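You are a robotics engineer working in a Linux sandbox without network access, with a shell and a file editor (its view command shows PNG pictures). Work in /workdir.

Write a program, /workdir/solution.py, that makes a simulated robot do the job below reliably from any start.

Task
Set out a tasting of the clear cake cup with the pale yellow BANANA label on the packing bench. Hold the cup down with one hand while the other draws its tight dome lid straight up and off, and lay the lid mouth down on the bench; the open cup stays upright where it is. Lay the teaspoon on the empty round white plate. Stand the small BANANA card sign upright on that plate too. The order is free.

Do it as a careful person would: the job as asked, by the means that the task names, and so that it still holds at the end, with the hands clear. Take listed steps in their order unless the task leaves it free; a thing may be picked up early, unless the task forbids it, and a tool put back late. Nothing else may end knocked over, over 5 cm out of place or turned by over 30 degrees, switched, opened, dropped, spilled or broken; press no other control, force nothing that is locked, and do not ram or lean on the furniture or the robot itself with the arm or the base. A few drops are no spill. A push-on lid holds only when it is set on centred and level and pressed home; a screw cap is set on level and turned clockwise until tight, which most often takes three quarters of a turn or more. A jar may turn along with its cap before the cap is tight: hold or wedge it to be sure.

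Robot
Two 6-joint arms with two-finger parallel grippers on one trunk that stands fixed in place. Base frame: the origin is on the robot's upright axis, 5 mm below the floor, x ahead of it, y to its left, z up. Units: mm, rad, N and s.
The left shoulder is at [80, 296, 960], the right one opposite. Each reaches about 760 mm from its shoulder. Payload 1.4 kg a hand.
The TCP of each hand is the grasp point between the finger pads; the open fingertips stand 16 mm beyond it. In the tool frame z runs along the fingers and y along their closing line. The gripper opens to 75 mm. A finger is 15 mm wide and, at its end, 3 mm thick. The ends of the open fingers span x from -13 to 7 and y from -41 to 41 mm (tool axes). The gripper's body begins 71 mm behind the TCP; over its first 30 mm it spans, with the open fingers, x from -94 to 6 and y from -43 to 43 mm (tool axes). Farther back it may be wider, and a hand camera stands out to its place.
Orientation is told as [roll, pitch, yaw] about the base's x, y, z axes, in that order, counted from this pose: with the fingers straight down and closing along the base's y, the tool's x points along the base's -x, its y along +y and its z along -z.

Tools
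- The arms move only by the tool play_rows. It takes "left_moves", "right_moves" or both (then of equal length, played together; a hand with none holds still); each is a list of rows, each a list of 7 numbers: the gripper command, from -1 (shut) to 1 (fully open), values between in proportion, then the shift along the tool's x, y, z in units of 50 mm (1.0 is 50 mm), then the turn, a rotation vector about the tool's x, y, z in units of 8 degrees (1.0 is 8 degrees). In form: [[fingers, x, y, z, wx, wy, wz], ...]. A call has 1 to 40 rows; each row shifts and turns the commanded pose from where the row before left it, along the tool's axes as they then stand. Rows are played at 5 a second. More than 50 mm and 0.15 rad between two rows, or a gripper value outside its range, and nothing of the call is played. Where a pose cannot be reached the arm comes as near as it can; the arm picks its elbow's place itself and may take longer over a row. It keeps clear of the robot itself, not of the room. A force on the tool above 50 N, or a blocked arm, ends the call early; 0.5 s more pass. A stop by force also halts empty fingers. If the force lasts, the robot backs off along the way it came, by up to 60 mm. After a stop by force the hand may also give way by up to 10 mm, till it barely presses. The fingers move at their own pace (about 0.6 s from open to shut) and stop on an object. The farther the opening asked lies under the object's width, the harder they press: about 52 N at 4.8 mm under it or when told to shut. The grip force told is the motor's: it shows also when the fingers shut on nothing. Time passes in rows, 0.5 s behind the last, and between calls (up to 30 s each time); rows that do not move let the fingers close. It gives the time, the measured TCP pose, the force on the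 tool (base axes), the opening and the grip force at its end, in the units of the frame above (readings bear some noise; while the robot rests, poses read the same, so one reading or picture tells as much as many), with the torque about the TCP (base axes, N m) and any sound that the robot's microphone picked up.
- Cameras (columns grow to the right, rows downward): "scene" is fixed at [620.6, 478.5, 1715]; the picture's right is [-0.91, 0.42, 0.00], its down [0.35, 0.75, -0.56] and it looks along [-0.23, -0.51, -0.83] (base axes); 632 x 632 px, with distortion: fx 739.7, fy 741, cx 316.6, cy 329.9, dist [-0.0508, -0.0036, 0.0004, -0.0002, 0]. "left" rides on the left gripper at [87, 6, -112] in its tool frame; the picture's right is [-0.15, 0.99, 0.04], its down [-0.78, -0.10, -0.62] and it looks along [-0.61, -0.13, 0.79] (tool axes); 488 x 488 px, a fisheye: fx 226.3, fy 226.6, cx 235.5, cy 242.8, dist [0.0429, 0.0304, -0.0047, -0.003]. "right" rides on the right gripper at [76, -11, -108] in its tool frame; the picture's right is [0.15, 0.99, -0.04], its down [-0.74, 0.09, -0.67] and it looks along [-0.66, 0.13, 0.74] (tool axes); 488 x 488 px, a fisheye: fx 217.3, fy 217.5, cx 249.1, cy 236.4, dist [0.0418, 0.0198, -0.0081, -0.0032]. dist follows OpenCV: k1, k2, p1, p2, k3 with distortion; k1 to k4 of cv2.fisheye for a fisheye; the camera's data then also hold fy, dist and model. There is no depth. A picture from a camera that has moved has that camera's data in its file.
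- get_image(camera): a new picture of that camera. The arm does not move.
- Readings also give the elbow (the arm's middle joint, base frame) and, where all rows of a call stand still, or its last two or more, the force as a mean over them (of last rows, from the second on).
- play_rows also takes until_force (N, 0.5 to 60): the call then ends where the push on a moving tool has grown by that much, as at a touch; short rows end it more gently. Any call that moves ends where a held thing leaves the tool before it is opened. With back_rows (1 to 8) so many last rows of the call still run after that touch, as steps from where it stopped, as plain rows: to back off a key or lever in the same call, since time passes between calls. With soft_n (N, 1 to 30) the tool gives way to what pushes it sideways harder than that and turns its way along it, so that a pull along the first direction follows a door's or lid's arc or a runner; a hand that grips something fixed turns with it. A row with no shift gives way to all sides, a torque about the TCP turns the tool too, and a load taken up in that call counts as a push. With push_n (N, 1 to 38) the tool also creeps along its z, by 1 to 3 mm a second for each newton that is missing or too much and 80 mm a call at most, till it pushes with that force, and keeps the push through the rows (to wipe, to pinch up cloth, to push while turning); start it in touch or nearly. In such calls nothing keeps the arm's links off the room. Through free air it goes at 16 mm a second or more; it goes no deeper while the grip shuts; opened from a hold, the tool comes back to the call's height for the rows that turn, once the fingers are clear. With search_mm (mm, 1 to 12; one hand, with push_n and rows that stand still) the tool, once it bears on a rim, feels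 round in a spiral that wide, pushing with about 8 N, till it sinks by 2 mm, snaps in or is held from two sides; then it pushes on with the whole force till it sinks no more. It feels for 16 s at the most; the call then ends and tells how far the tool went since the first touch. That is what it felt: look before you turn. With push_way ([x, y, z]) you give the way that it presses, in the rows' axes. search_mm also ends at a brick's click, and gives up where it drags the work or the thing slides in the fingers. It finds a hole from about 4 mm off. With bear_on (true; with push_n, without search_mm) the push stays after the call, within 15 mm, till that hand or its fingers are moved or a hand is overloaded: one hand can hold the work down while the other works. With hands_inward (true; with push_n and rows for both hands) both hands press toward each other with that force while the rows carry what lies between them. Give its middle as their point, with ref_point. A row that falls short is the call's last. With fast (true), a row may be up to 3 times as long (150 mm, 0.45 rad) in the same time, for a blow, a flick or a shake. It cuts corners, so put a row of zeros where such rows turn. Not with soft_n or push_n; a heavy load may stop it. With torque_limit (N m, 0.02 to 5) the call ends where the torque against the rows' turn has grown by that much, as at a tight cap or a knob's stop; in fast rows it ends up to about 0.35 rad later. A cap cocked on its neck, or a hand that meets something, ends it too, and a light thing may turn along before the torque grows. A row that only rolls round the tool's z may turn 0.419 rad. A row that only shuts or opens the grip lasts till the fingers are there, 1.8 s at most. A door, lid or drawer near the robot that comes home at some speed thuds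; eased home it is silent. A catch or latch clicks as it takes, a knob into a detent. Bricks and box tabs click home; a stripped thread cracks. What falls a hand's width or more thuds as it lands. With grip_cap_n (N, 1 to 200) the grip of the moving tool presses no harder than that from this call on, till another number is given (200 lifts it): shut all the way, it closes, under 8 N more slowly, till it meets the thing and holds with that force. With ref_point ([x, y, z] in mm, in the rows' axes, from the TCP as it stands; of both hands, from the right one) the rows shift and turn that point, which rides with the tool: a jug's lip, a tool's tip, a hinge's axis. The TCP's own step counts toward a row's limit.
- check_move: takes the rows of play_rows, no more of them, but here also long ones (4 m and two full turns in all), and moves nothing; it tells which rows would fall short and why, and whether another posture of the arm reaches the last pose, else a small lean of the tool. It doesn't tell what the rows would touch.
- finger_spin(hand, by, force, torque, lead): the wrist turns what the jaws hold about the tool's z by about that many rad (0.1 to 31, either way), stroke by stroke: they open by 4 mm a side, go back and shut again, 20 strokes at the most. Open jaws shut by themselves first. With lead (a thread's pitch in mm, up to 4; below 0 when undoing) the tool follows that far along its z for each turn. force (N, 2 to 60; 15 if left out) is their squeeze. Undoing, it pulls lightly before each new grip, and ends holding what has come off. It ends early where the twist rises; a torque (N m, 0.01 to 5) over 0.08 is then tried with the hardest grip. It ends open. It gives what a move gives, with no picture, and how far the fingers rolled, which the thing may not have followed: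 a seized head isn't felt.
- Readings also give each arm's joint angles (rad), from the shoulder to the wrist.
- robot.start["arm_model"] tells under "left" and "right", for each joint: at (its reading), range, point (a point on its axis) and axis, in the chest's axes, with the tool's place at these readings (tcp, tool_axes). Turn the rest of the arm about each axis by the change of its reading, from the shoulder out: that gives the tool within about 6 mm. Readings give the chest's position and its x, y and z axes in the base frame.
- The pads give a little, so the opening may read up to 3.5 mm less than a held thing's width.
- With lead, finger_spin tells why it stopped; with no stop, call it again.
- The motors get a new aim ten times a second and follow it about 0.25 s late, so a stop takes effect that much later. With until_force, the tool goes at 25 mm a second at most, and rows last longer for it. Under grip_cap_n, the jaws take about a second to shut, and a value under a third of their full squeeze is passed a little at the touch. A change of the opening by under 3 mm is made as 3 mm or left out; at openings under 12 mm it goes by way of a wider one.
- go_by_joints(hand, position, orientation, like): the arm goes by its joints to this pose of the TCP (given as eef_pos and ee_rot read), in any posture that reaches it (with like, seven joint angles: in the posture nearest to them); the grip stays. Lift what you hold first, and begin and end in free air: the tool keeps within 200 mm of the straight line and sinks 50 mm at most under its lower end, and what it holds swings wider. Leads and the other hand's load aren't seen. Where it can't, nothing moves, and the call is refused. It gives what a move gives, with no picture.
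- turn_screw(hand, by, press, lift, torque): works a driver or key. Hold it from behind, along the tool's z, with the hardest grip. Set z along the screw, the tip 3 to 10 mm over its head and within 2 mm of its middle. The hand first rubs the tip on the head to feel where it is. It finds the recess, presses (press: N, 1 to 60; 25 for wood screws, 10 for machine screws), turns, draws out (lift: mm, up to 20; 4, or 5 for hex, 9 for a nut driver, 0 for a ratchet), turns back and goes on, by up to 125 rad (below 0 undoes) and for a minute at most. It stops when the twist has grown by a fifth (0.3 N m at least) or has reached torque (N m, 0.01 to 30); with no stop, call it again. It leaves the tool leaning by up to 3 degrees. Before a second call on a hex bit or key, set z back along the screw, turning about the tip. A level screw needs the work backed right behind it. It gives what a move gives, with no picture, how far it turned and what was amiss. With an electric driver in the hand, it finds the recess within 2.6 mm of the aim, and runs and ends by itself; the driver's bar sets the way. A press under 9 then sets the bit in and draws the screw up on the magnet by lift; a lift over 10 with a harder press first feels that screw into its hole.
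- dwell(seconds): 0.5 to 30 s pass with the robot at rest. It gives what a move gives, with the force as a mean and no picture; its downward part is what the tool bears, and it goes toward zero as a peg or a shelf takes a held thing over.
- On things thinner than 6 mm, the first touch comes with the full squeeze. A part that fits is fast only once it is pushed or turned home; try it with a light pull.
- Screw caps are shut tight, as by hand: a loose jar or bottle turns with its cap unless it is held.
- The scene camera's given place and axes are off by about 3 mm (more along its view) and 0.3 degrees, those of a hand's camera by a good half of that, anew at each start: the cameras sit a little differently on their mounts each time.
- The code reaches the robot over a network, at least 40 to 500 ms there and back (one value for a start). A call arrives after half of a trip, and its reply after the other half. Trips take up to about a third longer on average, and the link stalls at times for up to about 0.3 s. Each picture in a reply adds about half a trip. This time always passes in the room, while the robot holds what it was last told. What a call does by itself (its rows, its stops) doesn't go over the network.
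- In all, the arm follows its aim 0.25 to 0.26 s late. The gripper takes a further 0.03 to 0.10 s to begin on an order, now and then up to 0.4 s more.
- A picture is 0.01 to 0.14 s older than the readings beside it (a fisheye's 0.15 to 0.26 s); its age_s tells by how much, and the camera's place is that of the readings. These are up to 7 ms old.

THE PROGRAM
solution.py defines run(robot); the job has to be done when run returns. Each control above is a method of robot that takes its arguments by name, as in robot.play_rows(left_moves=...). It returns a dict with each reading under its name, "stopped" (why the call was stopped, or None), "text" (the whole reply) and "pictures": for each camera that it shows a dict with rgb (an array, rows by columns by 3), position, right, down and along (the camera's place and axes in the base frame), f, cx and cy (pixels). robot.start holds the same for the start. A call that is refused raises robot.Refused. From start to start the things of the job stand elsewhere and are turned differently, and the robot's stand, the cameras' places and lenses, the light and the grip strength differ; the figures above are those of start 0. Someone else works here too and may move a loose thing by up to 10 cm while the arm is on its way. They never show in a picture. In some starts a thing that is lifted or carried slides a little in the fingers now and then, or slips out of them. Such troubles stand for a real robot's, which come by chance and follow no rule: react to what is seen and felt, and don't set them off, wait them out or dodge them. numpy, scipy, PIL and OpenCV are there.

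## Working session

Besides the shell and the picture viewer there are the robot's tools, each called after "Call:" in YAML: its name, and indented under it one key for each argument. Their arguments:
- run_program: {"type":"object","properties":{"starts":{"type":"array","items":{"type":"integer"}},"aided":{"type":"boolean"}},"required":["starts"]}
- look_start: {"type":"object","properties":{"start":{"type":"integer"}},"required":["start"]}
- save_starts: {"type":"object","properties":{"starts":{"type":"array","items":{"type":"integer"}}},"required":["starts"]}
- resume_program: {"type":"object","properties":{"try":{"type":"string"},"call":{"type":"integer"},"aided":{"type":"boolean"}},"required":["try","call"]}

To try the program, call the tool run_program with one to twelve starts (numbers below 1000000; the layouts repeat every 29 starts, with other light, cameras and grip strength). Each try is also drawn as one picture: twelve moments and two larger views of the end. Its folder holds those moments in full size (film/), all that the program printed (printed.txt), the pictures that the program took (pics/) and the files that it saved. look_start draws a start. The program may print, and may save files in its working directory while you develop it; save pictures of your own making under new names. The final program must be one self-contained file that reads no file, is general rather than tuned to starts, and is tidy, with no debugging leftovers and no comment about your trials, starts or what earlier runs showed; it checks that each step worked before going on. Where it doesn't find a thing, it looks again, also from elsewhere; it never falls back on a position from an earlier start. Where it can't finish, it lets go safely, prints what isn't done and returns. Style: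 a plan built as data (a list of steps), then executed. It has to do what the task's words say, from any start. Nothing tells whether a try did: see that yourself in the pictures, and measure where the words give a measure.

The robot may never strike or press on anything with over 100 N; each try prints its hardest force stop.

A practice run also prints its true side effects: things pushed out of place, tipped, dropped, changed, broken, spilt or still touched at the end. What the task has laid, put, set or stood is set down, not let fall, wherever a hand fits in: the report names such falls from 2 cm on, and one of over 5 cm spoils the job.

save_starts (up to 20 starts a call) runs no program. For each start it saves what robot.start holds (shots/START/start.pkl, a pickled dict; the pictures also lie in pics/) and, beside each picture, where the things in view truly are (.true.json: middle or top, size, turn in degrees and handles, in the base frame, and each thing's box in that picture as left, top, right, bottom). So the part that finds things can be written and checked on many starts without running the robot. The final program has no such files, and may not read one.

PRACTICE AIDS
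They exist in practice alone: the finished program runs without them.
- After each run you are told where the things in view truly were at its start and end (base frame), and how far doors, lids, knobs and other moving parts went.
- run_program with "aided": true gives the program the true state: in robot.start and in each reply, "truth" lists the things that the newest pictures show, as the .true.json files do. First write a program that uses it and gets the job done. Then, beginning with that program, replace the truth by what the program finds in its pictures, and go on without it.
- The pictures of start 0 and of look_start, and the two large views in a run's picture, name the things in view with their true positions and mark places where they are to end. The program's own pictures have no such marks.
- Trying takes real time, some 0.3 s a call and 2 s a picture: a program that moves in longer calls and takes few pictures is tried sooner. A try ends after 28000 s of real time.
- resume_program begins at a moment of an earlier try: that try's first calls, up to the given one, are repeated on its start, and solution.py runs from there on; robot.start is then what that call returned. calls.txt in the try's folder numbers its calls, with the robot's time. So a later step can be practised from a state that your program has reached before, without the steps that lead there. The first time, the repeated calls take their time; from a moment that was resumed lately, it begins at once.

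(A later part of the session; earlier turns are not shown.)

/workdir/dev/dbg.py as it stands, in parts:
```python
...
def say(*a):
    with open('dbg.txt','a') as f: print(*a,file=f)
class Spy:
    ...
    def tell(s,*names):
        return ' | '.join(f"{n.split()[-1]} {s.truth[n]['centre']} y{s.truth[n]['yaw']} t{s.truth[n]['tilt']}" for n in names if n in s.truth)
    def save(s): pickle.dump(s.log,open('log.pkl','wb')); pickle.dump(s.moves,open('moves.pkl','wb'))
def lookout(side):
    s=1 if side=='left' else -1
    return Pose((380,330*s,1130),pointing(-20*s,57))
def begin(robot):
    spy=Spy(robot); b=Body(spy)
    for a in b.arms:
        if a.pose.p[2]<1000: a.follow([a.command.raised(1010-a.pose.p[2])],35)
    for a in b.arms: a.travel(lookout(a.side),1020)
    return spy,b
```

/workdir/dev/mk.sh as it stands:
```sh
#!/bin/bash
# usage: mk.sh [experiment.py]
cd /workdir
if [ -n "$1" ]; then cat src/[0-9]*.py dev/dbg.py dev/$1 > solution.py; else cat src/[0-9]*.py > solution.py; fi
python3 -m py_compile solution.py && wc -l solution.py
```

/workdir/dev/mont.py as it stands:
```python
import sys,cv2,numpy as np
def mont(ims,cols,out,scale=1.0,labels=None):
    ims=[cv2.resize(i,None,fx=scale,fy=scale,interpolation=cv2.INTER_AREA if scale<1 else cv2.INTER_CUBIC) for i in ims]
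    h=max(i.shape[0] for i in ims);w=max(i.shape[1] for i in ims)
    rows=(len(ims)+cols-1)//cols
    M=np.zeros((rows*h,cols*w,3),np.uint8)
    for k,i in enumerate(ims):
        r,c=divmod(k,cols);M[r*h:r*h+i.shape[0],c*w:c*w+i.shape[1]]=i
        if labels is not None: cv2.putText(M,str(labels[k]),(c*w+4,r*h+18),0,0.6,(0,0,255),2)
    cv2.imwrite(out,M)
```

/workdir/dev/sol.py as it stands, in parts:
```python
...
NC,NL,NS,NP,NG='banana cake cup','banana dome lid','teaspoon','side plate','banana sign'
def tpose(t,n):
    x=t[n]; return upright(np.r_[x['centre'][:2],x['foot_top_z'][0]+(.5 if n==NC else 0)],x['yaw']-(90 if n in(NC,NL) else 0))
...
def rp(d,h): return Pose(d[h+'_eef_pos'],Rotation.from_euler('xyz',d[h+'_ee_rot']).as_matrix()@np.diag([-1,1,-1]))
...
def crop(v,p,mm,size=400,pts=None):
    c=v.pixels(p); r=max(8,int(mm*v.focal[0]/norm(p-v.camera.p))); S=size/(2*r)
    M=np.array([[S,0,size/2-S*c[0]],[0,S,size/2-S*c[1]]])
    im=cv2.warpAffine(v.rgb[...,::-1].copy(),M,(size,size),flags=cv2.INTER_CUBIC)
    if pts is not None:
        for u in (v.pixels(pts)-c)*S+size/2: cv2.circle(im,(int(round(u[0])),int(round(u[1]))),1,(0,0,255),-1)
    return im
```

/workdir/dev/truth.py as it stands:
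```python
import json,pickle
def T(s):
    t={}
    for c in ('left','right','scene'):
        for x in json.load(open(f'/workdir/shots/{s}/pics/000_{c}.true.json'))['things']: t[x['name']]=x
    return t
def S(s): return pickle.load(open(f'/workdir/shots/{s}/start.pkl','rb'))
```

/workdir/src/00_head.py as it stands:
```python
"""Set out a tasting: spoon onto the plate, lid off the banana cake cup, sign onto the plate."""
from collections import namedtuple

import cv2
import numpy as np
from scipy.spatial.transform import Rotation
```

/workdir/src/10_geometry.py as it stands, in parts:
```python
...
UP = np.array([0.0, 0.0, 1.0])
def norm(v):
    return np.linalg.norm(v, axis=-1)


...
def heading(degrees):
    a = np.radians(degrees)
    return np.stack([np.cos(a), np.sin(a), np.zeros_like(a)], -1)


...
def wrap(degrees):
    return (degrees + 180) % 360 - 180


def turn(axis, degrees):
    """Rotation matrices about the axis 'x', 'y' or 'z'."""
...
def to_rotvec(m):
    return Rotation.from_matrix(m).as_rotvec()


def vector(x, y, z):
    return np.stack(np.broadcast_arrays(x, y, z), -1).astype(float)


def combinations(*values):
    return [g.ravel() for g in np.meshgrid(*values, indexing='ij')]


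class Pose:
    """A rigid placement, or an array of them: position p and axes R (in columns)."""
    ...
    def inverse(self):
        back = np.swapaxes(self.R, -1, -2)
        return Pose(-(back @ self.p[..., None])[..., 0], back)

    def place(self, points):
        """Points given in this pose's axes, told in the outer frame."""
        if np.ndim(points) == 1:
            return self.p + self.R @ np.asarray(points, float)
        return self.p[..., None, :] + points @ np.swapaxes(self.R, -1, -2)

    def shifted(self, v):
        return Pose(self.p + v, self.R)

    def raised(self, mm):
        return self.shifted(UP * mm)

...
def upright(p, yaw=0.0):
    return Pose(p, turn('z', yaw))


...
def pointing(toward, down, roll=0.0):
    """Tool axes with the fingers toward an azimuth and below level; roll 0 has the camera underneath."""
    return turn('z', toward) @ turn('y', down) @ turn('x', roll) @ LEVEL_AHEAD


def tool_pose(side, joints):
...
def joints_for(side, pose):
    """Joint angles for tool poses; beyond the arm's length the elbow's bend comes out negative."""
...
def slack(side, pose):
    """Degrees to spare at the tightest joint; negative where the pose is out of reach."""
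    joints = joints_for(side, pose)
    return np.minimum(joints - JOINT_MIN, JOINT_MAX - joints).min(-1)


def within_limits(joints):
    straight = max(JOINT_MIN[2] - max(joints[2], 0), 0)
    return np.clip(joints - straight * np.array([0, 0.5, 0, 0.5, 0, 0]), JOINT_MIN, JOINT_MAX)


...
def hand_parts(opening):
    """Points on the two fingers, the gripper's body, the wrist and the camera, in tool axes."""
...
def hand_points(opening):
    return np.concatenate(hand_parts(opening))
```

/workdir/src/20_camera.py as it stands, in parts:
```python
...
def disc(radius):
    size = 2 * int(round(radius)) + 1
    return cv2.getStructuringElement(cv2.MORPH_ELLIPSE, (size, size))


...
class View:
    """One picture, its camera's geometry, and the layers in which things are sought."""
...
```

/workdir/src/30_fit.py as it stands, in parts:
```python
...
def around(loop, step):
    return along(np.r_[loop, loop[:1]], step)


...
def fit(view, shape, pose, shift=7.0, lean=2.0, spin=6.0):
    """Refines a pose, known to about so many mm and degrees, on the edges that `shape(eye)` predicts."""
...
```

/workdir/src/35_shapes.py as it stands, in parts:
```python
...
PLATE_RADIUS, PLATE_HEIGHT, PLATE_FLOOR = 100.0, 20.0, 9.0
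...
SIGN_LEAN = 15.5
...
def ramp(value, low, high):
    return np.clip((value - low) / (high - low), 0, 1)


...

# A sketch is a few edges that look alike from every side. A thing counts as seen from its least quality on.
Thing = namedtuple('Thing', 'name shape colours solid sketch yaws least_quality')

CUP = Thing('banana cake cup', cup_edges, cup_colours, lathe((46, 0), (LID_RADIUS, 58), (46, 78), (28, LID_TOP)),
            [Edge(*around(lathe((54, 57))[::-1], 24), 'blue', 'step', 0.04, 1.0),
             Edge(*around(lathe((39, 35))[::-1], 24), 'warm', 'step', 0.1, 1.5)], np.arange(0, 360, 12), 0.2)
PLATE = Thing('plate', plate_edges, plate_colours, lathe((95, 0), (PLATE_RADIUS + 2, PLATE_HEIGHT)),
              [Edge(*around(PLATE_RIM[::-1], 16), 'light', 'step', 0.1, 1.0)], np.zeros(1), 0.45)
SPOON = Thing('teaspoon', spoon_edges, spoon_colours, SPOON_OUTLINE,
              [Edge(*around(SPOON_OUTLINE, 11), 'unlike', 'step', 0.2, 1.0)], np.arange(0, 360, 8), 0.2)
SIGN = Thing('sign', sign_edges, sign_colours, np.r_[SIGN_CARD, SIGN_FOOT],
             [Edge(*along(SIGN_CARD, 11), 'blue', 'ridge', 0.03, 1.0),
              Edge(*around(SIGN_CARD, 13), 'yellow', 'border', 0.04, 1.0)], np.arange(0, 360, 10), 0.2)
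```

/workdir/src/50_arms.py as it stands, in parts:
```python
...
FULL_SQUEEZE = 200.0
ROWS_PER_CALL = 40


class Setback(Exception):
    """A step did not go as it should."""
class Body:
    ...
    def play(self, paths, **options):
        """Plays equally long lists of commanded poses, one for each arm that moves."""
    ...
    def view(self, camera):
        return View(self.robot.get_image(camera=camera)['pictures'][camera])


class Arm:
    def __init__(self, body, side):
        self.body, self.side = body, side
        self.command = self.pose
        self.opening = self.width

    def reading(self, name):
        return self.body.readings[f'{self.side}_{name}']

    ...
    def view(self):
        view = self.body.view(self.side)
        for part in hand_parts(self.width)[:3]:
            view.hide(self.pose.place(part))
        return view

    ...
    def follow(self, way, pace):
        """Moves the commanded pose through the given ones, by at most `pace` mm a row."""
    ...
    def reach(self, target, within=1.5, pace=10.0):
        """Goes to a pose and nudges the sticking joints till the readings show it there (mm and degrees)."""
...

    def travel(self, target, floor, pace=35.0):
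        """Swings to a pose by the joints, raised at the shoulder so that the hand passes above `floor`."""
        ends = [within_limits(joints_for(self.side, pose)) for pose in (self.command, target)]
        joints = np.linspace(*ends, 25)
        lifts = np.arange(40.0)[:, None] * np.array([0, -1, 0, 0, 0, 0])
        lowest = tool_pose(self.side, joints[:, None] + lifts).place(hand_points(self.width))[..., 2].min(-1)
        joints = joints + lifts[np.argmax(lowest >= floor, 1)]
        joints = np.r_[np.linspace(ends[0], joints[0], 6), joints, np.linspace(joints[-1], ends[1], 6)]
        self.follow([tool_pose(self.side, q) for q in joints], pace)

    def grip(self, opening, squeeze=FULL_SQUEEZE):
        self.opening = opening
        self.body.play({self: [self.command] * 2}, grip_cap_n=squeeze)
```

View /workdir/dev/z.png

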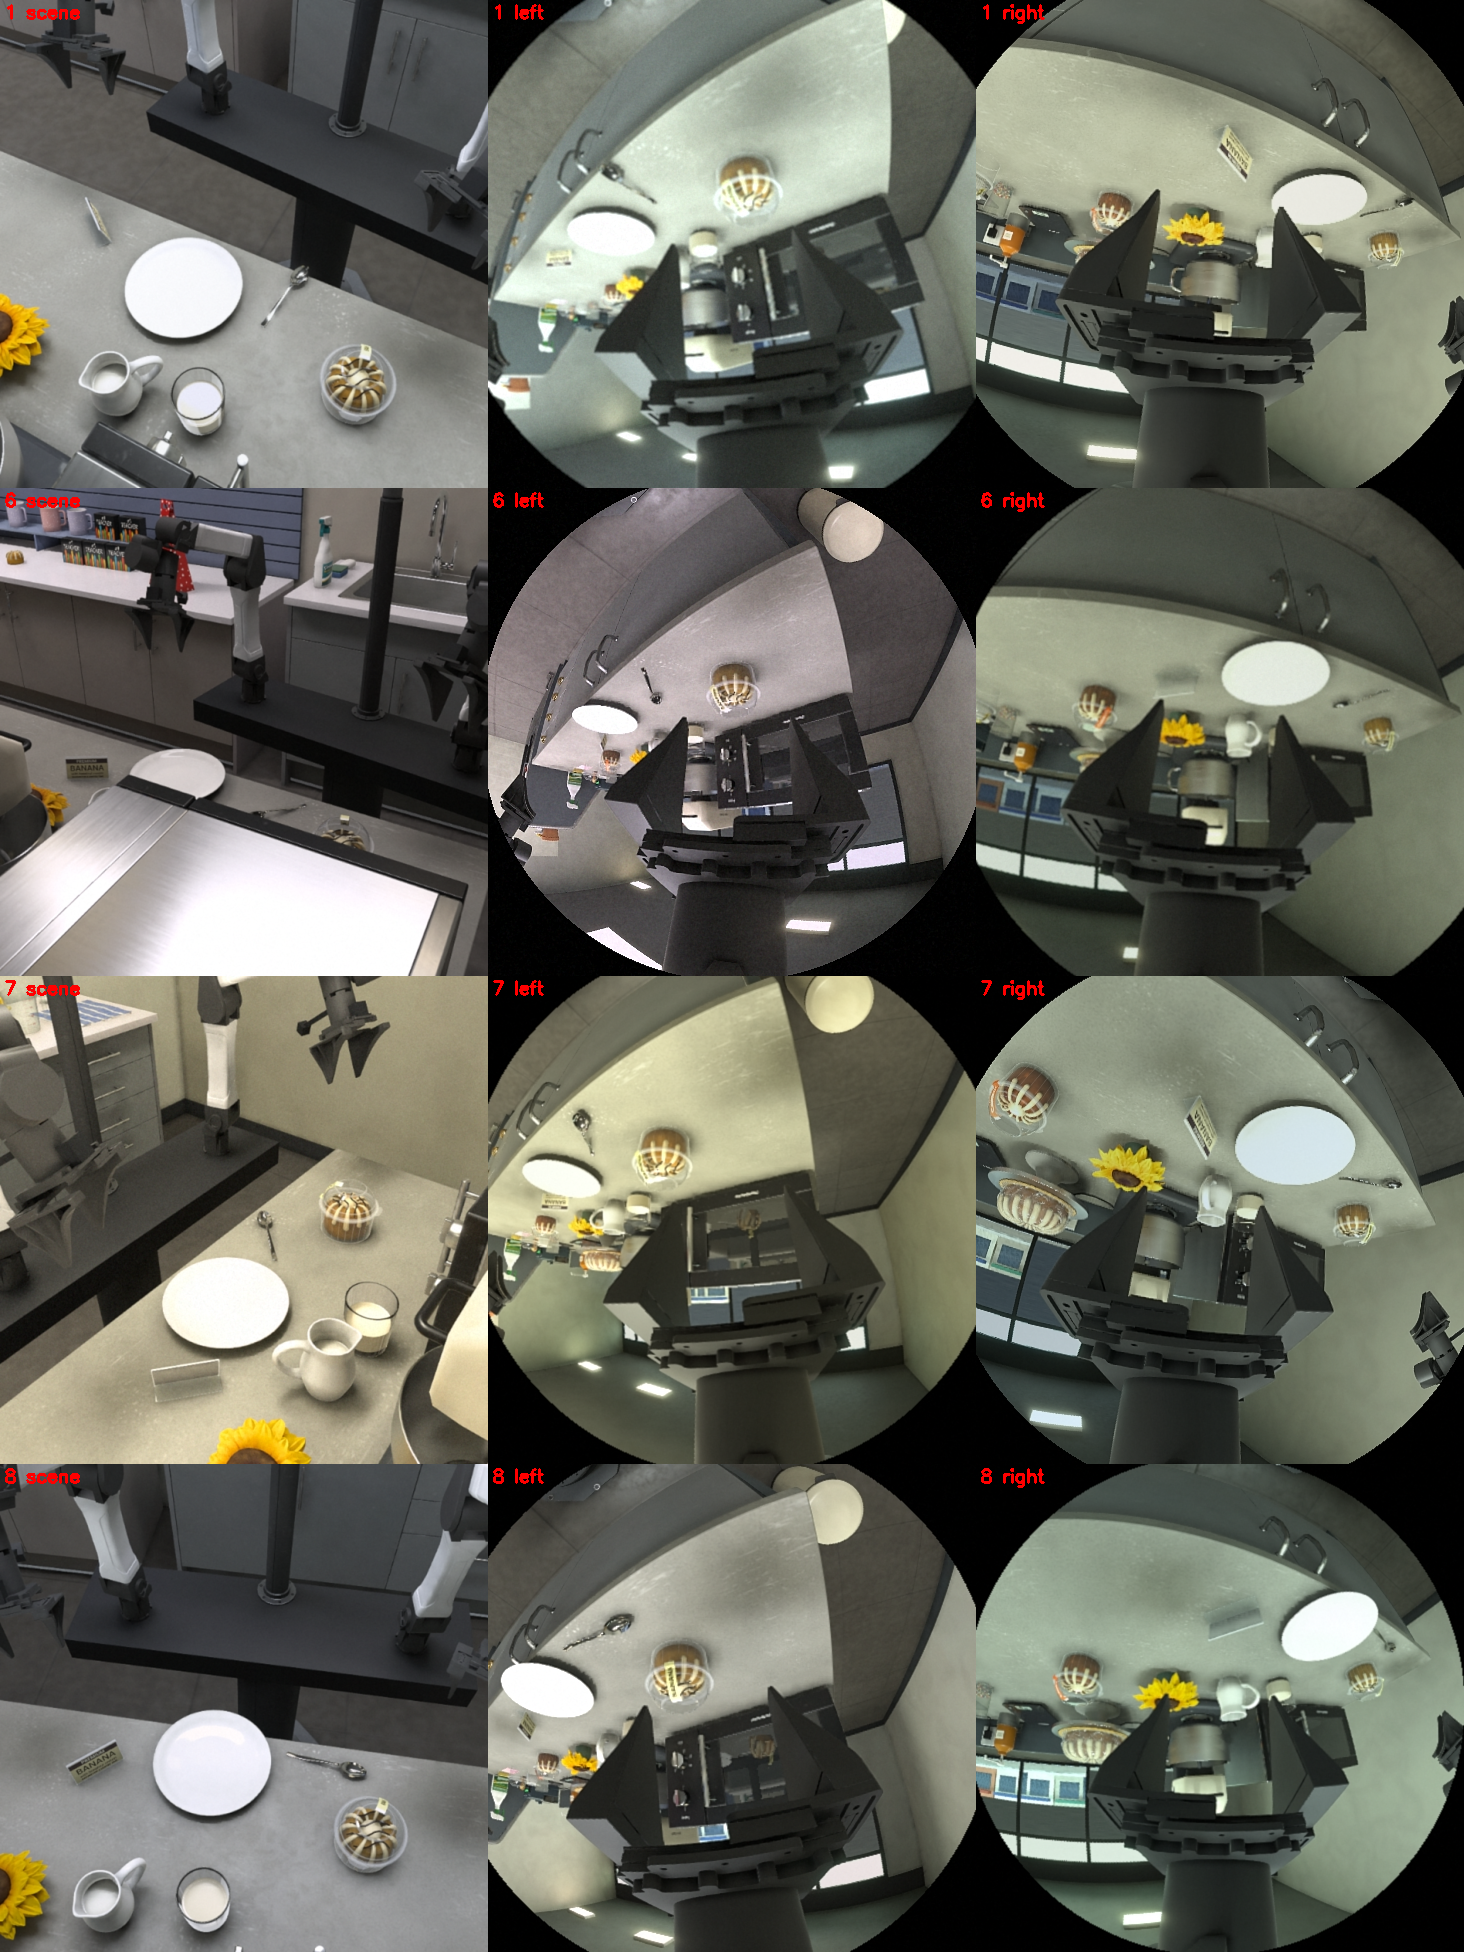

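```bash
cd /workdir; python3 - <<'E'
import re
p='src/50_arms.py'; s=open(p).read()
s=s.replace("""        self.opening = self.width

""","""        self.opening = self.width
        self.load = NO_LOAD

""",1)
s=s.replace("ROWS_PER_CALL = 40\n","ROWS_PER_CALL = 40\nNO_LOAD = np.zeros((0, 3))\n")
a=s.index("    def travel(")
s=s[:a]+'''    def travel(self, target, floor, pace=35.0):
        """Swings to a pose by the joints, raised at the shoulder so that hand and load pass above `floor(points)`."""
        ends = [within_limits(joints_for(self.side, pose)) for pose in (self.command, target)]
        joints = np.linspace(*ends, 25)
        lifts = np.arange(40.0)[:, None] * np.array([0, -1, 0, 0, 0, 0])
        points = tool_pose(self.side, joints[:, None] + lifts).place(np.r_[hand_points(self.width), self.load])
        needed = np.argmax(np.all(points[..., 2] >= floor(points), -1), 1)
        arch = np.minimum(np.maximum.accumulate(needed), np.maximum.accumulate(needed[::-1])[::-1])
        joints = joints + lifts[arch]
        joints = np.r_[np.linspace(ends[0], joints[0], 6), joints, np.linspace(joints[-1], ends[1], 6)]
        self.follow([tool_pose(self.side, q) for q in joints], pace)

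    def touch_down(self, target):
        """Lowers the hand toward a pose, and a little beyond if need be, till it stops sinking."""
        heights = [self.pose.p[2]]
        while len(heights) < 18 and heights[-1] > target.p[2] - 25:
            drift = np.clip(0.4 * (target.p - self.pose.p), -1, 1)
            self.follow([self.command.shifted((drift[0], drift[1], -3.5))], 3.5)
            heights.append(self.pose.p[2])
            slack_taken_up = heights[0] - heights[-1] > 4 or len(heights) > 7
            if slack_taken_up and len(heights) > 2 and heights[-3] - heights[-1] < 2:
                return heights
        return heights

    def grip(self, opening, squeeze=FULL_SQUEEZE):
        self.opening = opening
        self.body.play({self: [self.command] * 2}, grip_cap_n=squeeze)
'''
open(p,'w').write(s)
E
cat > src/60_bench.py <<'E'


# ---------------------------------------------------------------- what is known of the bench

MAP_CORNER, MAP_SHAPE, CELL = np.array([200.0, -750.0]), (110, 225), 6.0
CLUTTER_HEIGHT = 110.0


def map_cells(points):
    cells = np.clip(((points[..., :2] - MAP_CORNER) / CELL).round(), 0, np.array(MAP_SHAPE) - 1).astype(np.int32)
    return cells[..., 0], cells[..., 1]


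def footprint(points):
    hull = cv2.convexHull(np.stack(map_cells(points)[::-1], -1))
    return cv2.fillConvexPoly(np.zeros(MAP_SHAPE, np.float32), hull, 1)


class Bench:
    """The height of the top, the poses of the things of the job, and maps of what is bare and what is cluttered."""

    def __init__(self):
        self.level = None
        self.poses = {}
        self.bare = np.zeros(MAP_SHAPE, np.float32)
        self.cluttered = np.zeros(MAP_SHAPE, np.float32)

    @property
    def places(self):
        x, y = np.indices(MAP_SHAPE) * CELL + MAP_CORNER[:, None, None]
        return vector(x, y, self.level)

    def skyline(self, margin, ignored=()):
        """A function that tells the height of whatever stands within `margin` of points, over the top."""
        heights = CLUTTER_HEIGHT * self.cluttered
        for thing, pose in self.poses.items():
            if thing not in ignored:
                solid = pose.place(thing.solid)
                heights = np.maximum(heights, footprint(solid) * (solid[:, 2].max() - self.level))
        heights = cv2.dilate(heights, disc(margin / CELL))
        return lambda points: heights[map_cells(points)]

    def high_road(self, points):
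        return self.level + CLUTTER_HEIGHT

    def low_road(self, points):
        return self.level + 25 + self.skyline(25)(points)

    def crowding(self, points, ignored=()):
        """A cost for each set of points that grows as they come near other things."""
        cost = 0
        for margin, weight in ((0, 80), (12, 40), (24, 15), (36, 5)):
            heights = self.skyline(margin, ignored)(points)
            depth = np.where(heights > 0, self.level + heights + margin / 2 - points[..., 2], 0)
            cost = cost + weight * ramp(depth.max(-1), 0, 10)
        return cost
E
cat > src/70_transfer.py <<'E'


# ---------------------------------------------------------------- taking the spoon and the sign to the plate

PAD = np.array([-3.0, 0.0, 8.0])
HOVER = Pose((0, 0, -45))

# A thing is pinched at `point`, in the plane through its x axis that leans by `lean`; it goes `offset` off the
# plate's middle, and one that `lies_flat` is taken with the fingertips on the top.
Handling = namedtuple('Handling', 'point lean opening offset lies_flat')
HANDLING = {SPOON: Handling((-5, 0, 10), 0, 32, 38, True),
            SIGN: Handling((0, -4, 35), SIGN_LEAN, 44, 20, False)}
Transfer = namedtuple('Transfer', 'cost arm grasp held spot')


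def strain(arm, poses):
    """A cost that grows as the joints near their limits, and is infinite out of reach."""
    spare = slack(arm.side, poses)
    return np.where(spare > 0, np.maximum(22 - spare, 0) ** 2 / 12, np.inf)


def awkwardness(bench, arm, poses, opening, ignored):
    """The cost of working at each pose: strain there and on the way in, crowding, and nearness to the top."""
    cost = strain(arm, poses) + 0.3 * strain(arm, poses @ HOVER) + 0.3 * strain(arm, poses.raised(20))
    reached = np.isfinite(cost)
    headroom = poses[reached].place(np.concatenate(hand_parts(opening)[2:]))[..., 2].min(-1) - bench.level
    cost[reached] += bench.crowding(poses[reached].place(hand_points(opening)), ignored)
    cost[reached] += np.where(headroom > 6, np.maximum(30 - headroom, 0), np.inf)
    return cost


def plan_transfer(body, bench, thing, spots, spot_costs):
    """The easiest way for either arm to take a thing from where it is to one of the spots."""
    how = HANDLING[thing]
    side, down = combinations((0, 180), np.arange(20, 161, 5))
    aligned = Pose(R=turn('z', side) @ pointing(0, down)) @ Pose(-PAD)
    skew, lean = combinations(np.arange(-40, 41, 10), np.arange(-20, 21, 5))
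    grasps = Pose(how.point, turn('z', skew) @ turn('x', lean - how.lean)) @ aligned[:, None]
    held = Pose(how.point, turn('x', -how.lean)) @ aligned
    options = []
    for arm in body.arms:
        taking = awkwardness(bench, arm, bench.poses[thing] @ grasps, how.opening, [thing])
        taking += skew ** 2 / 25 + lean ** 2 / 6
        leaving = awkwardness(bench, arm, spots @ held[:, None], how.opening, [thing, PLATE]) + spot_costs
        costs = taking.min(1) + leaving.min(1) + np.abs(down - 90) / 10
        best = np.argmin(costs)
        options.append(Transfer(costs[best], arm, grasps[best, np.argmin(taking[best])], held[best],
                                spots[np.argmin(leaving[best])]))
    return min(options, key=lambda option: option.cost)


def spots_on_plate(bench, thing):
    """Poses beside the plate's middle, with a cost for coming near what is already there."""
    yaw, side = combinations(np.arange(0, 360, 10), (-90, 90))
    middle = bench.poses[PLATE].p + UP * PLATE_FLOOR
    spots = upright(middle + HANDLING[thing].offset * heading(yaw + side), yaw)
    outline = spots.place(around(thing.solid, 8)[0])
    return spots, 2 * bench.crowding(outline, [thing, PLATE])
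E
python3 - <<'E'
p='/workdir/src/35_shapes.py'; s=open(p).read()
s=s.replace("""# A sketch is a few edges that look alike from every side. A thing counts as seen from its least quality on.
Thing = namedtuple('Thing', 'name shape colours solid sketch yaws least_quality')
""",'''@dataclass(eq=False)
class Thing:
    name: str
    shape: Callable  # the edges that it shows to an eye, given in its own axes
    colours: Callable  # how well the colours in a view bear out a pose, from 0 to 1
    solid: np.ndarray
    sketch: list  # a few edges that look alike from every side
    yaws: np.ndarray
    least_quality: float

''')
open(p,'w').write(s)
p='/workdir/src/00_head.py'; s=open(p).read()
s=s.replace("from collections import namedtuple\n","from collections import namedtuple\nfrom dataclasses import dataclass\nfrom typing import Callable\n")
open(p,'w').write(s)
E
cat > dev/g1.py <<'E'
exec(open('/workdir/dev/sol.py').read())
class A: 
    def __init__(s,side): s.side=side
class B: arms=left,right=A('left'),A('right')
def mkbench(s):
    t=TR(s); b=Bench(); b.level=t[NP]['foot_top_z'][0]
    b.poses={CUP:tpose(t,NC),PLATE:tpose(t,NP),SPOON:tpose(t,NS),SIGN:tpose(t,NG)}
    return b
if __name__=='__main__':
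  for s in range(29):
    b=mkbench(s); o=[]; t0=time.time()
    for th in (SPOON,SIGN):
        T=plan_transfer(B,b,th,*spots_on_plate(b,th))
        mis=np.degrees(to_rotvec(T.grasp.R@T.held.R.T))
        o.append('%s %5.1f %s dn%3d mis %3d %3d sl %2d %2d'%(th.name[-5:],T.cost,T.arm.side[0],np.degrees(np.arctan2(-T.held.R[2,2],-T.held.R[2,0])),mis[0],mis[2],slack(T.arm.side,b.poses[th]@T.grasp),slack(T.arm.side,T.spot@T.held)))
        b.poses[th]=T.spot
    print('%2d'%s,' | '.join(o),'%.1f'%(time.time()-t0))
E
python3 dev/g1.py
```

```text
 0 spoon  23.5 l dn 55 mis   0   0 sl 57 29 | sign  19.0 r dn 54 mis   0   0 sl 48 26 0.1
 1 spoon   7.1 l dn 55 mis   0   0 sl 59 28 | sign  53.3 r dn 45 mis   0   0 sl 23 24 0.1
 2 spoon  23.0 l dn 59 mis   0   0 sl 43 33 | sign  18.4 r dn 59 mis   0   0 sl 53 26 0.2
 3 spoon   9.7 l dn 50 mis   0   0 sl 45 30 | sign  21.6 r dn 65 mis   0 -10 sl 26 32 0.2
 4 spoon  44.4 l dn 55 mis   4  19 sl 51 24 | sign  49.5 r dn 45 mis   0   0 sl 69 35 0.1
 5 spoon   8.7 l dn 50 mis   0 -10 sl 57 31 | sign  24.9 r dn 59 mis   0   0 sl 21 20 0.1
 6 spoon  40.2 r dn 50 mis   4  19 sl 14 63 | sign  18.5 r dn 55 mis   0   0 sl 27 54 0.1
 7 spoon   4.7 l dn 50 mis   0   0 sl 58 26 | sign  20.5 r dn 45 mis   0   0 sl 29 52 0.2
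 8 spoon   7.7 r dn 55 mis  -4   0 sl 43 54 | sign  17.2 r dn 70 mis   0   0 sl 43 37 0.2
 9 spoon   8.7 l dn 50 mis   0 -10 sl 54 29 | sign 112.0 r dn 45 mis   4 -29 sl 23 15 0.1
10 spoon  25.9 r dn 50 mis  -4  -9 sl 59 65 | sign  40.5 r dn 45 mis   4 -19 sl 27 63 0.1
11 spoon   3.7 r dn 55 mis   0   0 sl 27 57 | sign  18.0 r dn 59 mis   0   0 sl 33 52 0.2
12 spoon   5.9 l dn 65 mis   0   0 sl 34 30 | sign  39.7 r dn 75 mis   4  -9 sl 21 13 0.1
13 spoon   3.0 l dn 59 mis   0   0 sl 44 28 | sign  19.3 r dn 95 mis   0   0 sl 26 24 0.2
14 spoon  13.7 l dn 50 mis   0  -9 sl 64 29 | sign 286.6 r dn 45 mis   0  -9 sl 26 30 0.1
15 spoon 119.0 l dn 45 mis   9  19 sl 27 28 | sign  68.8 r dn 45 mis   0   0 sl 30 16 0.1
16 spoon   inf l dn 20 mis -19 -39 sl -55  7 | sign  19.5 r dn 45 mis   0   0 sl 61 34 0.1
17 spoon   8.6 l dn 59 mis   0   0 sl 38 24 | sign  30.5 r dn 40 mis   0   0 sl 50 23 0.1
18 spoon   3.9 l dn 55 mis   0   0 sl 50 25 | sign  13.0 r dn 65 mis   0   0 sl 27 35 0.1
19 spoon   7.4 r dn 65 mis   0   0 sl 22 29 | sign  18.0 r dn 59 mis   0   0 sl 34 36 0.1
20 spoon   3.5 l dn 55 mis   0   0 sl 30 37 | sign  16.5 r dn 75 mis   0   0 sl 43 28 0.2
21 spoon  10.6 r dn 50 mis   0   0 sl 25 62 | sign  12.8 r dn 65 mis   0   0 sl 39 30 0.2
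22 spoon  11.0 r dn 70 mis   0  10 sl 32 31 | sign  36.0 r dn 45 mis   0   0 sl 46 28 0.2
23 spoon  14.9 l dn 59 mis  -4   0 sl 51 20 | sign  26.2 r dn 80 mis   0   0 sl 20 18 0.1
24 spoon  69.2 r dn 45 mis   9 -19 sl 17 43 | sign  17.5 r dn 65 mis   0   0 sl 35 31 0.1
25 spoon   inf l dn 20 mis -19 -39 sl -321 24 | sign  14.9 r dn 50 mis   0   0 sl 60 38 0.1
26 spoon  19.8 l dn 50 mis  -4  -9 sl 31 25 | sign  15.9 r dn 70 mis   0   0 sl 38 32 0.2
27 spoon  10.0 r dn 50 mis   0   0 sl 42 34 | sign  26.3 r dn 85 mis   0   0 sl 20 15 0.2
28 spoon   4.7 r dn 50 mis   0   0 sl 28 57 | sign  12.1 r dn 70 mis   0   0 sl 46 32 0.1
```

```bash
cd /workdir; python3 - <<'E'
exec(open('/workdir/dev/sol.py').read())
for h in ('left','right'):
    c=np.array([rp(ST(s),h).inverse().place(np.array(ST(s)['pictures'][h]['position'])) for s in range(40)])
    print(h,c.min(0),c.max(0),c.std(0))
ims=[]
for s,h in ((7,'right'),(0,'right'),(2,'right'),(3,'right')):
    d=ST(s); v=View(d['pictures']['scene']); P=rp(d,h)
    ims.append(crop(v,P.place((10,0,-110)),170,480,np.r_[P.place(hand_points(75)),[d['pictures'][h]['position']]]))
mont(ims,4,'dev/z.png')
E
```

```text
left [  75.7    2.5 -112.1] [  88.    13.8 -106.2] [3.2 3.1 1.9]
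right [  74.8  -13.6 -112.7] [  86.6   -2.3 -106.6] [3.3 2.9 2. ]
```

View /workdir/dev/z.png

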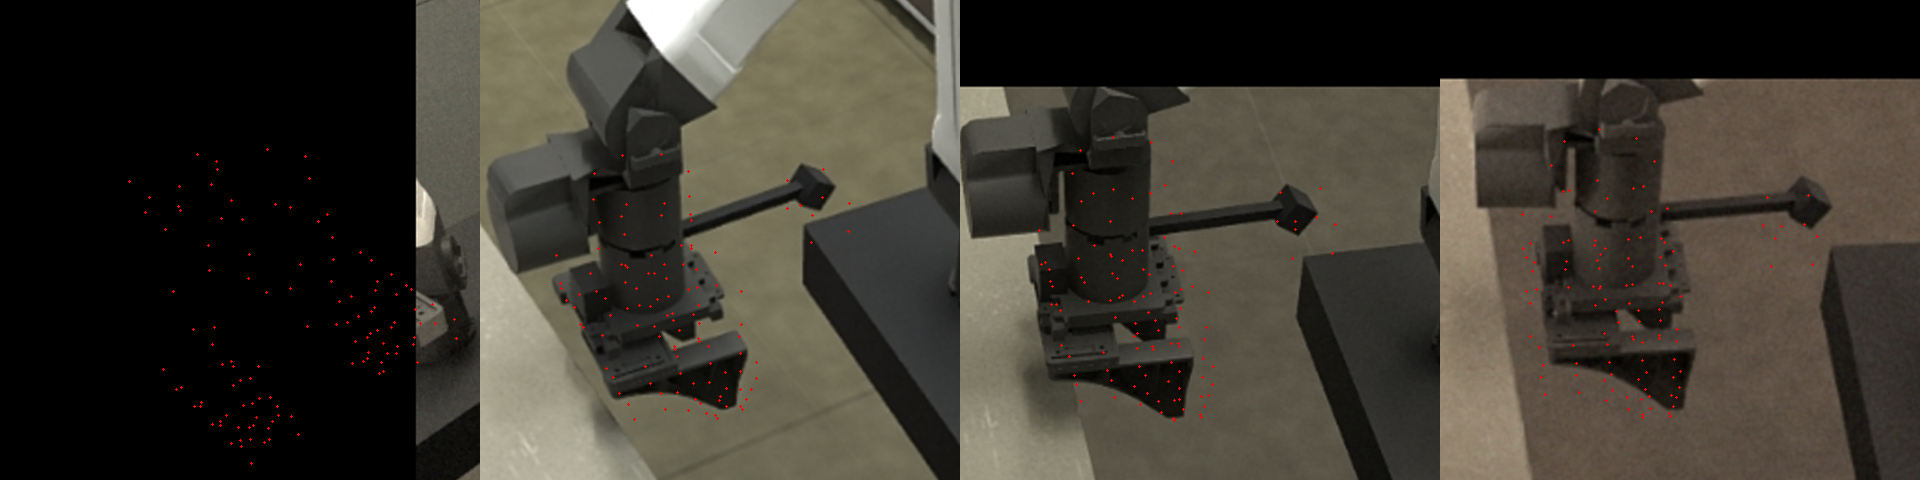

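```bash
cd /workdir; cat > src/70_transfer.py <<'E'


# ---------------------------------------------------------------- planning the spoon's and the sign's way to the plate

PAD = np.array([-3.0, 0.0, 8.0])
HOVER = Pose((0, 0, -45))

# A thing is pinched at one of its `points`, the likeliest first, in the plane through its x axis that leans by `lean`;
# the fingers may meet that plane up to `play` degrees aslant. It goes `offset` beside the plate's middle.
Handling = namedtuple('Handling', 'points lean play opening offset')
HANDLING = {SPOON: Handling(vector((-5, 12, -25, -42), 0, 10), 0, 20, 34, 38),
            SIGN: Handling(vector((0, -20, 20), -4, 35), SIGN_LEAN, 36, 48, 20)}
Transfer = namedtuple('Transfer', 'cost arm grasp held spot')


def strain(arm, poses):
    """A cost that grows as the joints near their limits, and is infinite out of reach."""
    spare = slack(arm.side, poses)
    return np.where(spare > 0, np.maximum(22 - spare, 0) ** 2 / 12, np.inf)


def awkwardness(bench, arm, poses, opening, ignored):
    """The cost of working at each pose: strain there and on the way in, crowding, and nearness to the top."""
    cost = strain(arm, poses) + 0.3 * strain(arm, poses @ HOVER)
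    reached = np.isfinite(cost)
    headroom = poses[reached].place(np.concatenate(hand_parts(opening)[2:]))[..., 2].min(-1) - bench.level
    headroom -= PLATE_HEIGHT * (PLATE in ignored)
    cost[reached] += bench.crowding(poses[reached].place(hand_points(opening)), ignored)
    cost[reached] += np.where(headroom > 6, np.maximum(30 - headroom, 0), np.inf)
    return cost


def plan_transfer(arms, bench, thing, spots, spot_costs):
    """The easiest way for one of the arms to take a thing from where it is to one of the spots."""
    how = HANDLING[thing]
    point, side, down = combinations(np.arange(len(how.points)), (0, 180), np.arange(30, 151, 5))
    aligned = Pose(R=turn('z', side) @ pointing(0, down)) @ Pose(-PAD)
    skew, slant = combinations(np.arange(-50, 51, 10), np.linspace(-1, 1, 9))
    met = turn('z', skew) @ turn('x', slant * how.play - how.lean)
    grasps = Pose(how.points[point, None], met) @ aligned[:, None]
    held = Pose(how.points[point], turn('x', -how.lean)) @ aligned
    options = []
    for arm in arms:
        taking = awkwardness(bench, arm, bench.poses[thing] @ grasps, how.opening, [thing])
        taking += skew ** 2 / 20 + 70 * slant ** 2
        leaving = awkwardness(bench, arm, spots @ held[:, None], how.opening, [thing, PLATE]) + spot_costs
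        costs = taking.min(1) + leaving.min(1) + np.abs(down - 90) / 10 + norm(how.points[point] - how.points[0]) ** 2 / 25
        best = np.argmin(costs)
        options.append(Transfer(costs[best], arm, grasps[best, np.argmin(taking[best])], held[best],
                                spots[np.argmin(leaving[best])]))
    return min(options, key=lambda option: option.cost)


def spots_on_plate(bench, thing):
    """Poses beside the plate's middle, with a cost for coming near what is already there."""
    yaw, side, inward = combinations(np.arange(0, 360, 10), (-110, -90, -70, 70, 90, 110), (0,))
    middle = bench.poses[PLATE].p + UP * PLATE_FLOOR
    spots = upright(middle + HANDLING[thing].offset * heading(yaw + side), yaw)
    outline = spots.place(around(thing.solid, 8)[0])
    return spots, 2 * bench.crowding(outline, [thing, PLATE]) + np.abs(np.abs(side) - 90) / 4
E
cat > dev/g1.py <<'E'
exec(open('/workdir/dev/sol.py').read())
class A: 
    def __init__(s,side): s.side=side
class B: arms=left,right=A('left'),A('right')
def mkbench(s):
    t=TR(s); b=Bench(); b.level=t[NP]['foot_top_z'][0]
    b.poses={CUP:tpose(t,NC),PLATE:tpose(t,NP),SPOON:tpose(t,NS),SIGN:tpose(t,NG)}
    return b
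if __name__=='__main__':
  for s in range(40):
    b=mkbench(s); o=[]; t0=time.time(); c=0
    for th in (SPOON,SIGN):
        T=plan_transfer(B.arms,b,th,*spots_on_plate(b,th)); c=max(c,T.cost)
        mis=np.degrees(to_rotvec(T.grasp.R@T.held.R.T)); op=HANDLING[th].opening
        o.append('%s %5.1f %s x%3d dn%3d mis %3d %3d take %3.0f leave %3.0f'%(th.name[-5:],T.cost,T.arm.side[0],T.held.place(PAD)[0],np.degrees(np.arctan2(-T.held.R[2,2],-T.held.R[2,0])),mis[0],mis[2],awkwardness(b,T.arm,(b.poses[th]@T.grasp)[None],op,[th])[0],awkwardness(b,T.arm,(T.spot@T.held)[None],op,[th,PLATE])[0]))
        b.poses[th]=T.spot
    if c>35: print('%2d'%s,' | '.join(o),'%.1f'%(time.time()-t0))
E
python3 dev/g1.py
```

```text
 1 spoon   8.5 l x -5 dn 55 mis   0   0 take   5 leave   0 | sign 124.3 r x  0 dn110 mis  35  19 take   7 leave  15 0.6
 4 spoon  47.9 l x -5 dn 55 mis   4  19 take  20 leave   0 | sign  64.6 r x  0 dn 45 mis   0   0 take   0 leave  15 0.5
 6 spoon  43.0 r x -5 dn 55 mis   9  19 take   2 leave   0 | sign  18.5 r x  0 dn 55 mis   0   0 take   0 leave   5 0.6
 9 spoon   9.6 l x -5 dn 55 mis   4   0 take   0 leave   2 | sign  49.9 r x  0 dn 59 mis  17  -9 take  14 leave   0 0.5
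10 spoon  33.0 r x -5 dn 55 mis  -4   0 take  25 leave   0 | sign  41.6 r x  0 dn 50 mis  17  -9 take   0 leave   5 0.8
14 spoon  17.6 l x -5 dn 55 mis  -4   0 take   5 leave   5 | sign 145.9 r x  0 dn 45 mis   0  -9 take   1 leave  10 0.5
15 spoon 131.7 l x -5 dn 50 mis  14   9 take  67 leave  12 | sign  83.7 r x  0 dn100 mis  26  -9 take  10 leave  18 0.5
16 spoon 327.3 l x-42 dn 50 mis -18 -49 take  43 leave  25 | sign  14.6 r x  0 dn 50 mis   0   0 take   0 leave   1 0.4
18 spoon   3.5 l x -5 dn 55 mis   0   0 take   0 leave   0 | sign  48.3 r x  0 dn 59 mis   0   0 take   0 leave   5 0.6
22 spoon  12.0 r x -5 dn 70 mis   0  10 take   5 leave   0 | sign  37.7 r x  0 dn 50 mis   0   0 take  20 leave   4 0.8
24 spoon  48.9 l x-25 dn 50 mis   4   0 take   7 leave  12 | sign  42.6 r x  0 dn 65 mis   0   0 take   0 leave   0 0.6
25 spoon 107.2 l x 11 dn 50 mis   9 -19 take  25 leave  24 | sign 133.5 r x  0 dn 54 mis   0   0 take   0 leave   5 0.5
26 spoon  27.0 l x -5 dn 55 mis  -4  -9 take   7 leave   2 | sign  44.9 r x  0 dn 75 mis   0   0 take   3 leave   0 0.6
27 spoon  13.1 r x -5 dn 55 mis   4   0 take   5 leave   0 | sign  47.7 r x  0 dn100 mis  -8   9 take   5 leave  22 0.8
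30 spoon   8.5 l x -5 dn 55 mis   0   0 take   5 leave   0 | sign 124.3 r x  0 dn110 mis  35  19 take   7 leave  15 0.6
33 spoon  47.9 l x -5 dn 55 mis   4  19 take  20 leave   0 | sign  64.6 r x  0 dn 45 mis   0   0 take   0 leave  15 0.5
35 spoon  43.0 r x -5 dn 55 mis   9  19 take   2 leave   0 | sign  18.5 r x  0 dn 55 mis   0   0 take   0 leave   5 0.5
38 spoon   9.6 l x -5 dn 55 mis   4   0 take   0 leave   2 | sign  49.9 r x  0 dn 59 mis  17  -9 take  14 leave   0 0.6
39 spoon  33.0 r x -5 dn 55 mis  -4   0 take  25 leave   0 | sign  41.6 r x  0 dn 50 mis  17  -9 take   0 leave   5 0.7
```

```bash
cd /workdir; python3 - <<'E'
p='src/70_transfer.py'; s=open(p).read()
a=s.index("def spots_on_plate")
s=s[:a]+'''def spots_on_plate(bench, thing):
    """Poses beside the plate's middle, with a cost for nearing its rim or what is already on it."""
    yaw, side = combinations(np.arange(0, 360, 10), np.arange(0, 360, 18))
    middle = bench.poses[PLATE].p + UP * PLATE_FLOOR
    spots = upright(middle + HANDLING[thing].offset * heading(yaw + side), yaw)
    outline = spots.place(around(thing.solid, 8)[0])
    extent = norm((outline - middle)[..., :2]).max(-1)
    fits = extent < PLATE_RADIUS - 2
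    return spots[fits], (bench.crowding(outline, [thing, PLATE]) + extent - extent.min())[fits]
'''
s=s.replace("0, 20, 34, 38)","0, 20, 34, 44)")
open(p,'w').write(s)
E
cat > src/75_handle.py <<'E'


# ---------------------------------------------------------------- taking and setting down

def track(view, thing, pose, shift=6.0):
    """Where a thing that is expected at about this pose shows in a view; None if it doesn't."""
    for offsets in (np.zeros((1, 3)), 2.5 * shift * heading(np.arange(0, 360, 60))):
        best = max((fit(view, thing.shape, pose.shifted(offset), shift) for offset in offsets), key=lambda seen: seen.quality)
        if best.quality > thing.least_quality:
            return best.pose
    return None


def close_in(arm, thing, pose, stations):
    """Takes the hand through poses told in the thing's axes, steering by its camera. Returns the thing's pose as seen."""
    for station in stations:
        arm.reach(pose @ station, within=2.5)
        pose = track(arm.view(), thing, pose)
        if pose is None:
            raise Setback(f'the {thing.name} is not where it was')
    return pose


def take(bench, thing, plan):
    arm, pose, how = plan.arm, bench.poses[thing], HANDLING[thing]
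    arm.opening = how.opening
    arm.travel(pose @ plan.grasp @ HOVER, bench.high_road)
    pose = close_in(arm, thing, pose, [plan.grasp @ HOVER, plan.grasp @ Pose((0, 0, -25))])
    if thing is SPOON:
        arm.reach(pose @ plan.grasp.raised(10))
        say('  touch', np.diff(arm.touch_down(pose @ plan.grasp)), (pose.inverse() @ arm.pose).p - plan.grasp.p)
    else:
        arm.reach(pose @ plan.grasp, within=2.5)
    arm.view()
    arm.grip(0)
    del bench.poses[thing]
    arm.load = plan.held.inverse().place(thing.solid)
    arm.follow([arm.command.raised(30)], 10)
    arm.view()


def set_down(bench, thing, plan):
    arm, plate = plan.arm, bench.poses[PLATE]
    final = plate.inverse() @ plan.spot @ plan.held
    arm.travel(plate @ final.raised(35), bench.low_road, pace=20)
    plate = close_in(arm, PLATE, plate, [final.raised(35), final.raised(20)])
    arm.reach(plate @ final.raised(14))
    say('  touch', np.diff(arm.touch_down(plate @ final)), (plate.inverse() @ arm.pose).p - final.p)
    arm.view()
    arm.grip(26)
    arm.load = NO_LOAD
    bench.poses[thing] = plan.spot
    arm.follow([arm.command @ HOVER], 10)
    arm.view()
E
cat > dev/g2.py <<'E'
def run(robot):
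    spy,b=begin(robot); b.view('scene'); b.left.view(); b.right.view()
    try: work(spy,b)
    except Setback as e: say('SETBACK',e)
    spy.save()
def work(spy,b):
    bench=Bench(); bench.level=spy.pose(NP).p[2]
    bench.poses={CUP:spy.pose(NC),PLATE:upright(spy.pose(NP).p),SPOON:spy.pose(NS),SIGN:spy.pose(NG)}
    for th,N in ((SPOON,NS),(SIGN,NG)):
      for k in range(3):
        b.view('scene'); bench.poses[th]=spy.pose(N)
        plan=plan_transfer(b.arms,bench,th,*spots_on_plate(bench,th)); say(th.name,plan.arm.side,'cost %.0f'%plan.cost, spy.tell(N))
        try:
            spy.tag='take '+N; take(bench,th,plan); say('  w',plan.arm.width,spy.tell(N))
            spy.tag='set '+N; set_down(bench,th,plan); say('  before',spy.log[-2]['truth'][N]['centre'],spy.log[-2]['truth'][N]['tilt'],'after',spy.tell(N),'miss',spy.pose(N).p-plan.spot.p,wrap(spy.pose(N).yaw-plan.spot.yaw))
            plan.arm.travel(lookout(plan.arm.side),bench.high_road); break
        except Setback as e:
            say('  setback',e); plan.arm.load=NO_LOAD; plan.arm.travel(lookout(plan.arm.side),bench.high_road)
    spy.tag='end'; b.view('scene'); b.left.view(); b.right.view()
E
sed -i 's/a.travel(lookout(a.side),1020)/a.travel(lookout(a.side),lambda p:1020)/' dev/dbg.py; dev/mk.sh g2.py
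```

```text
959 solution.py
```

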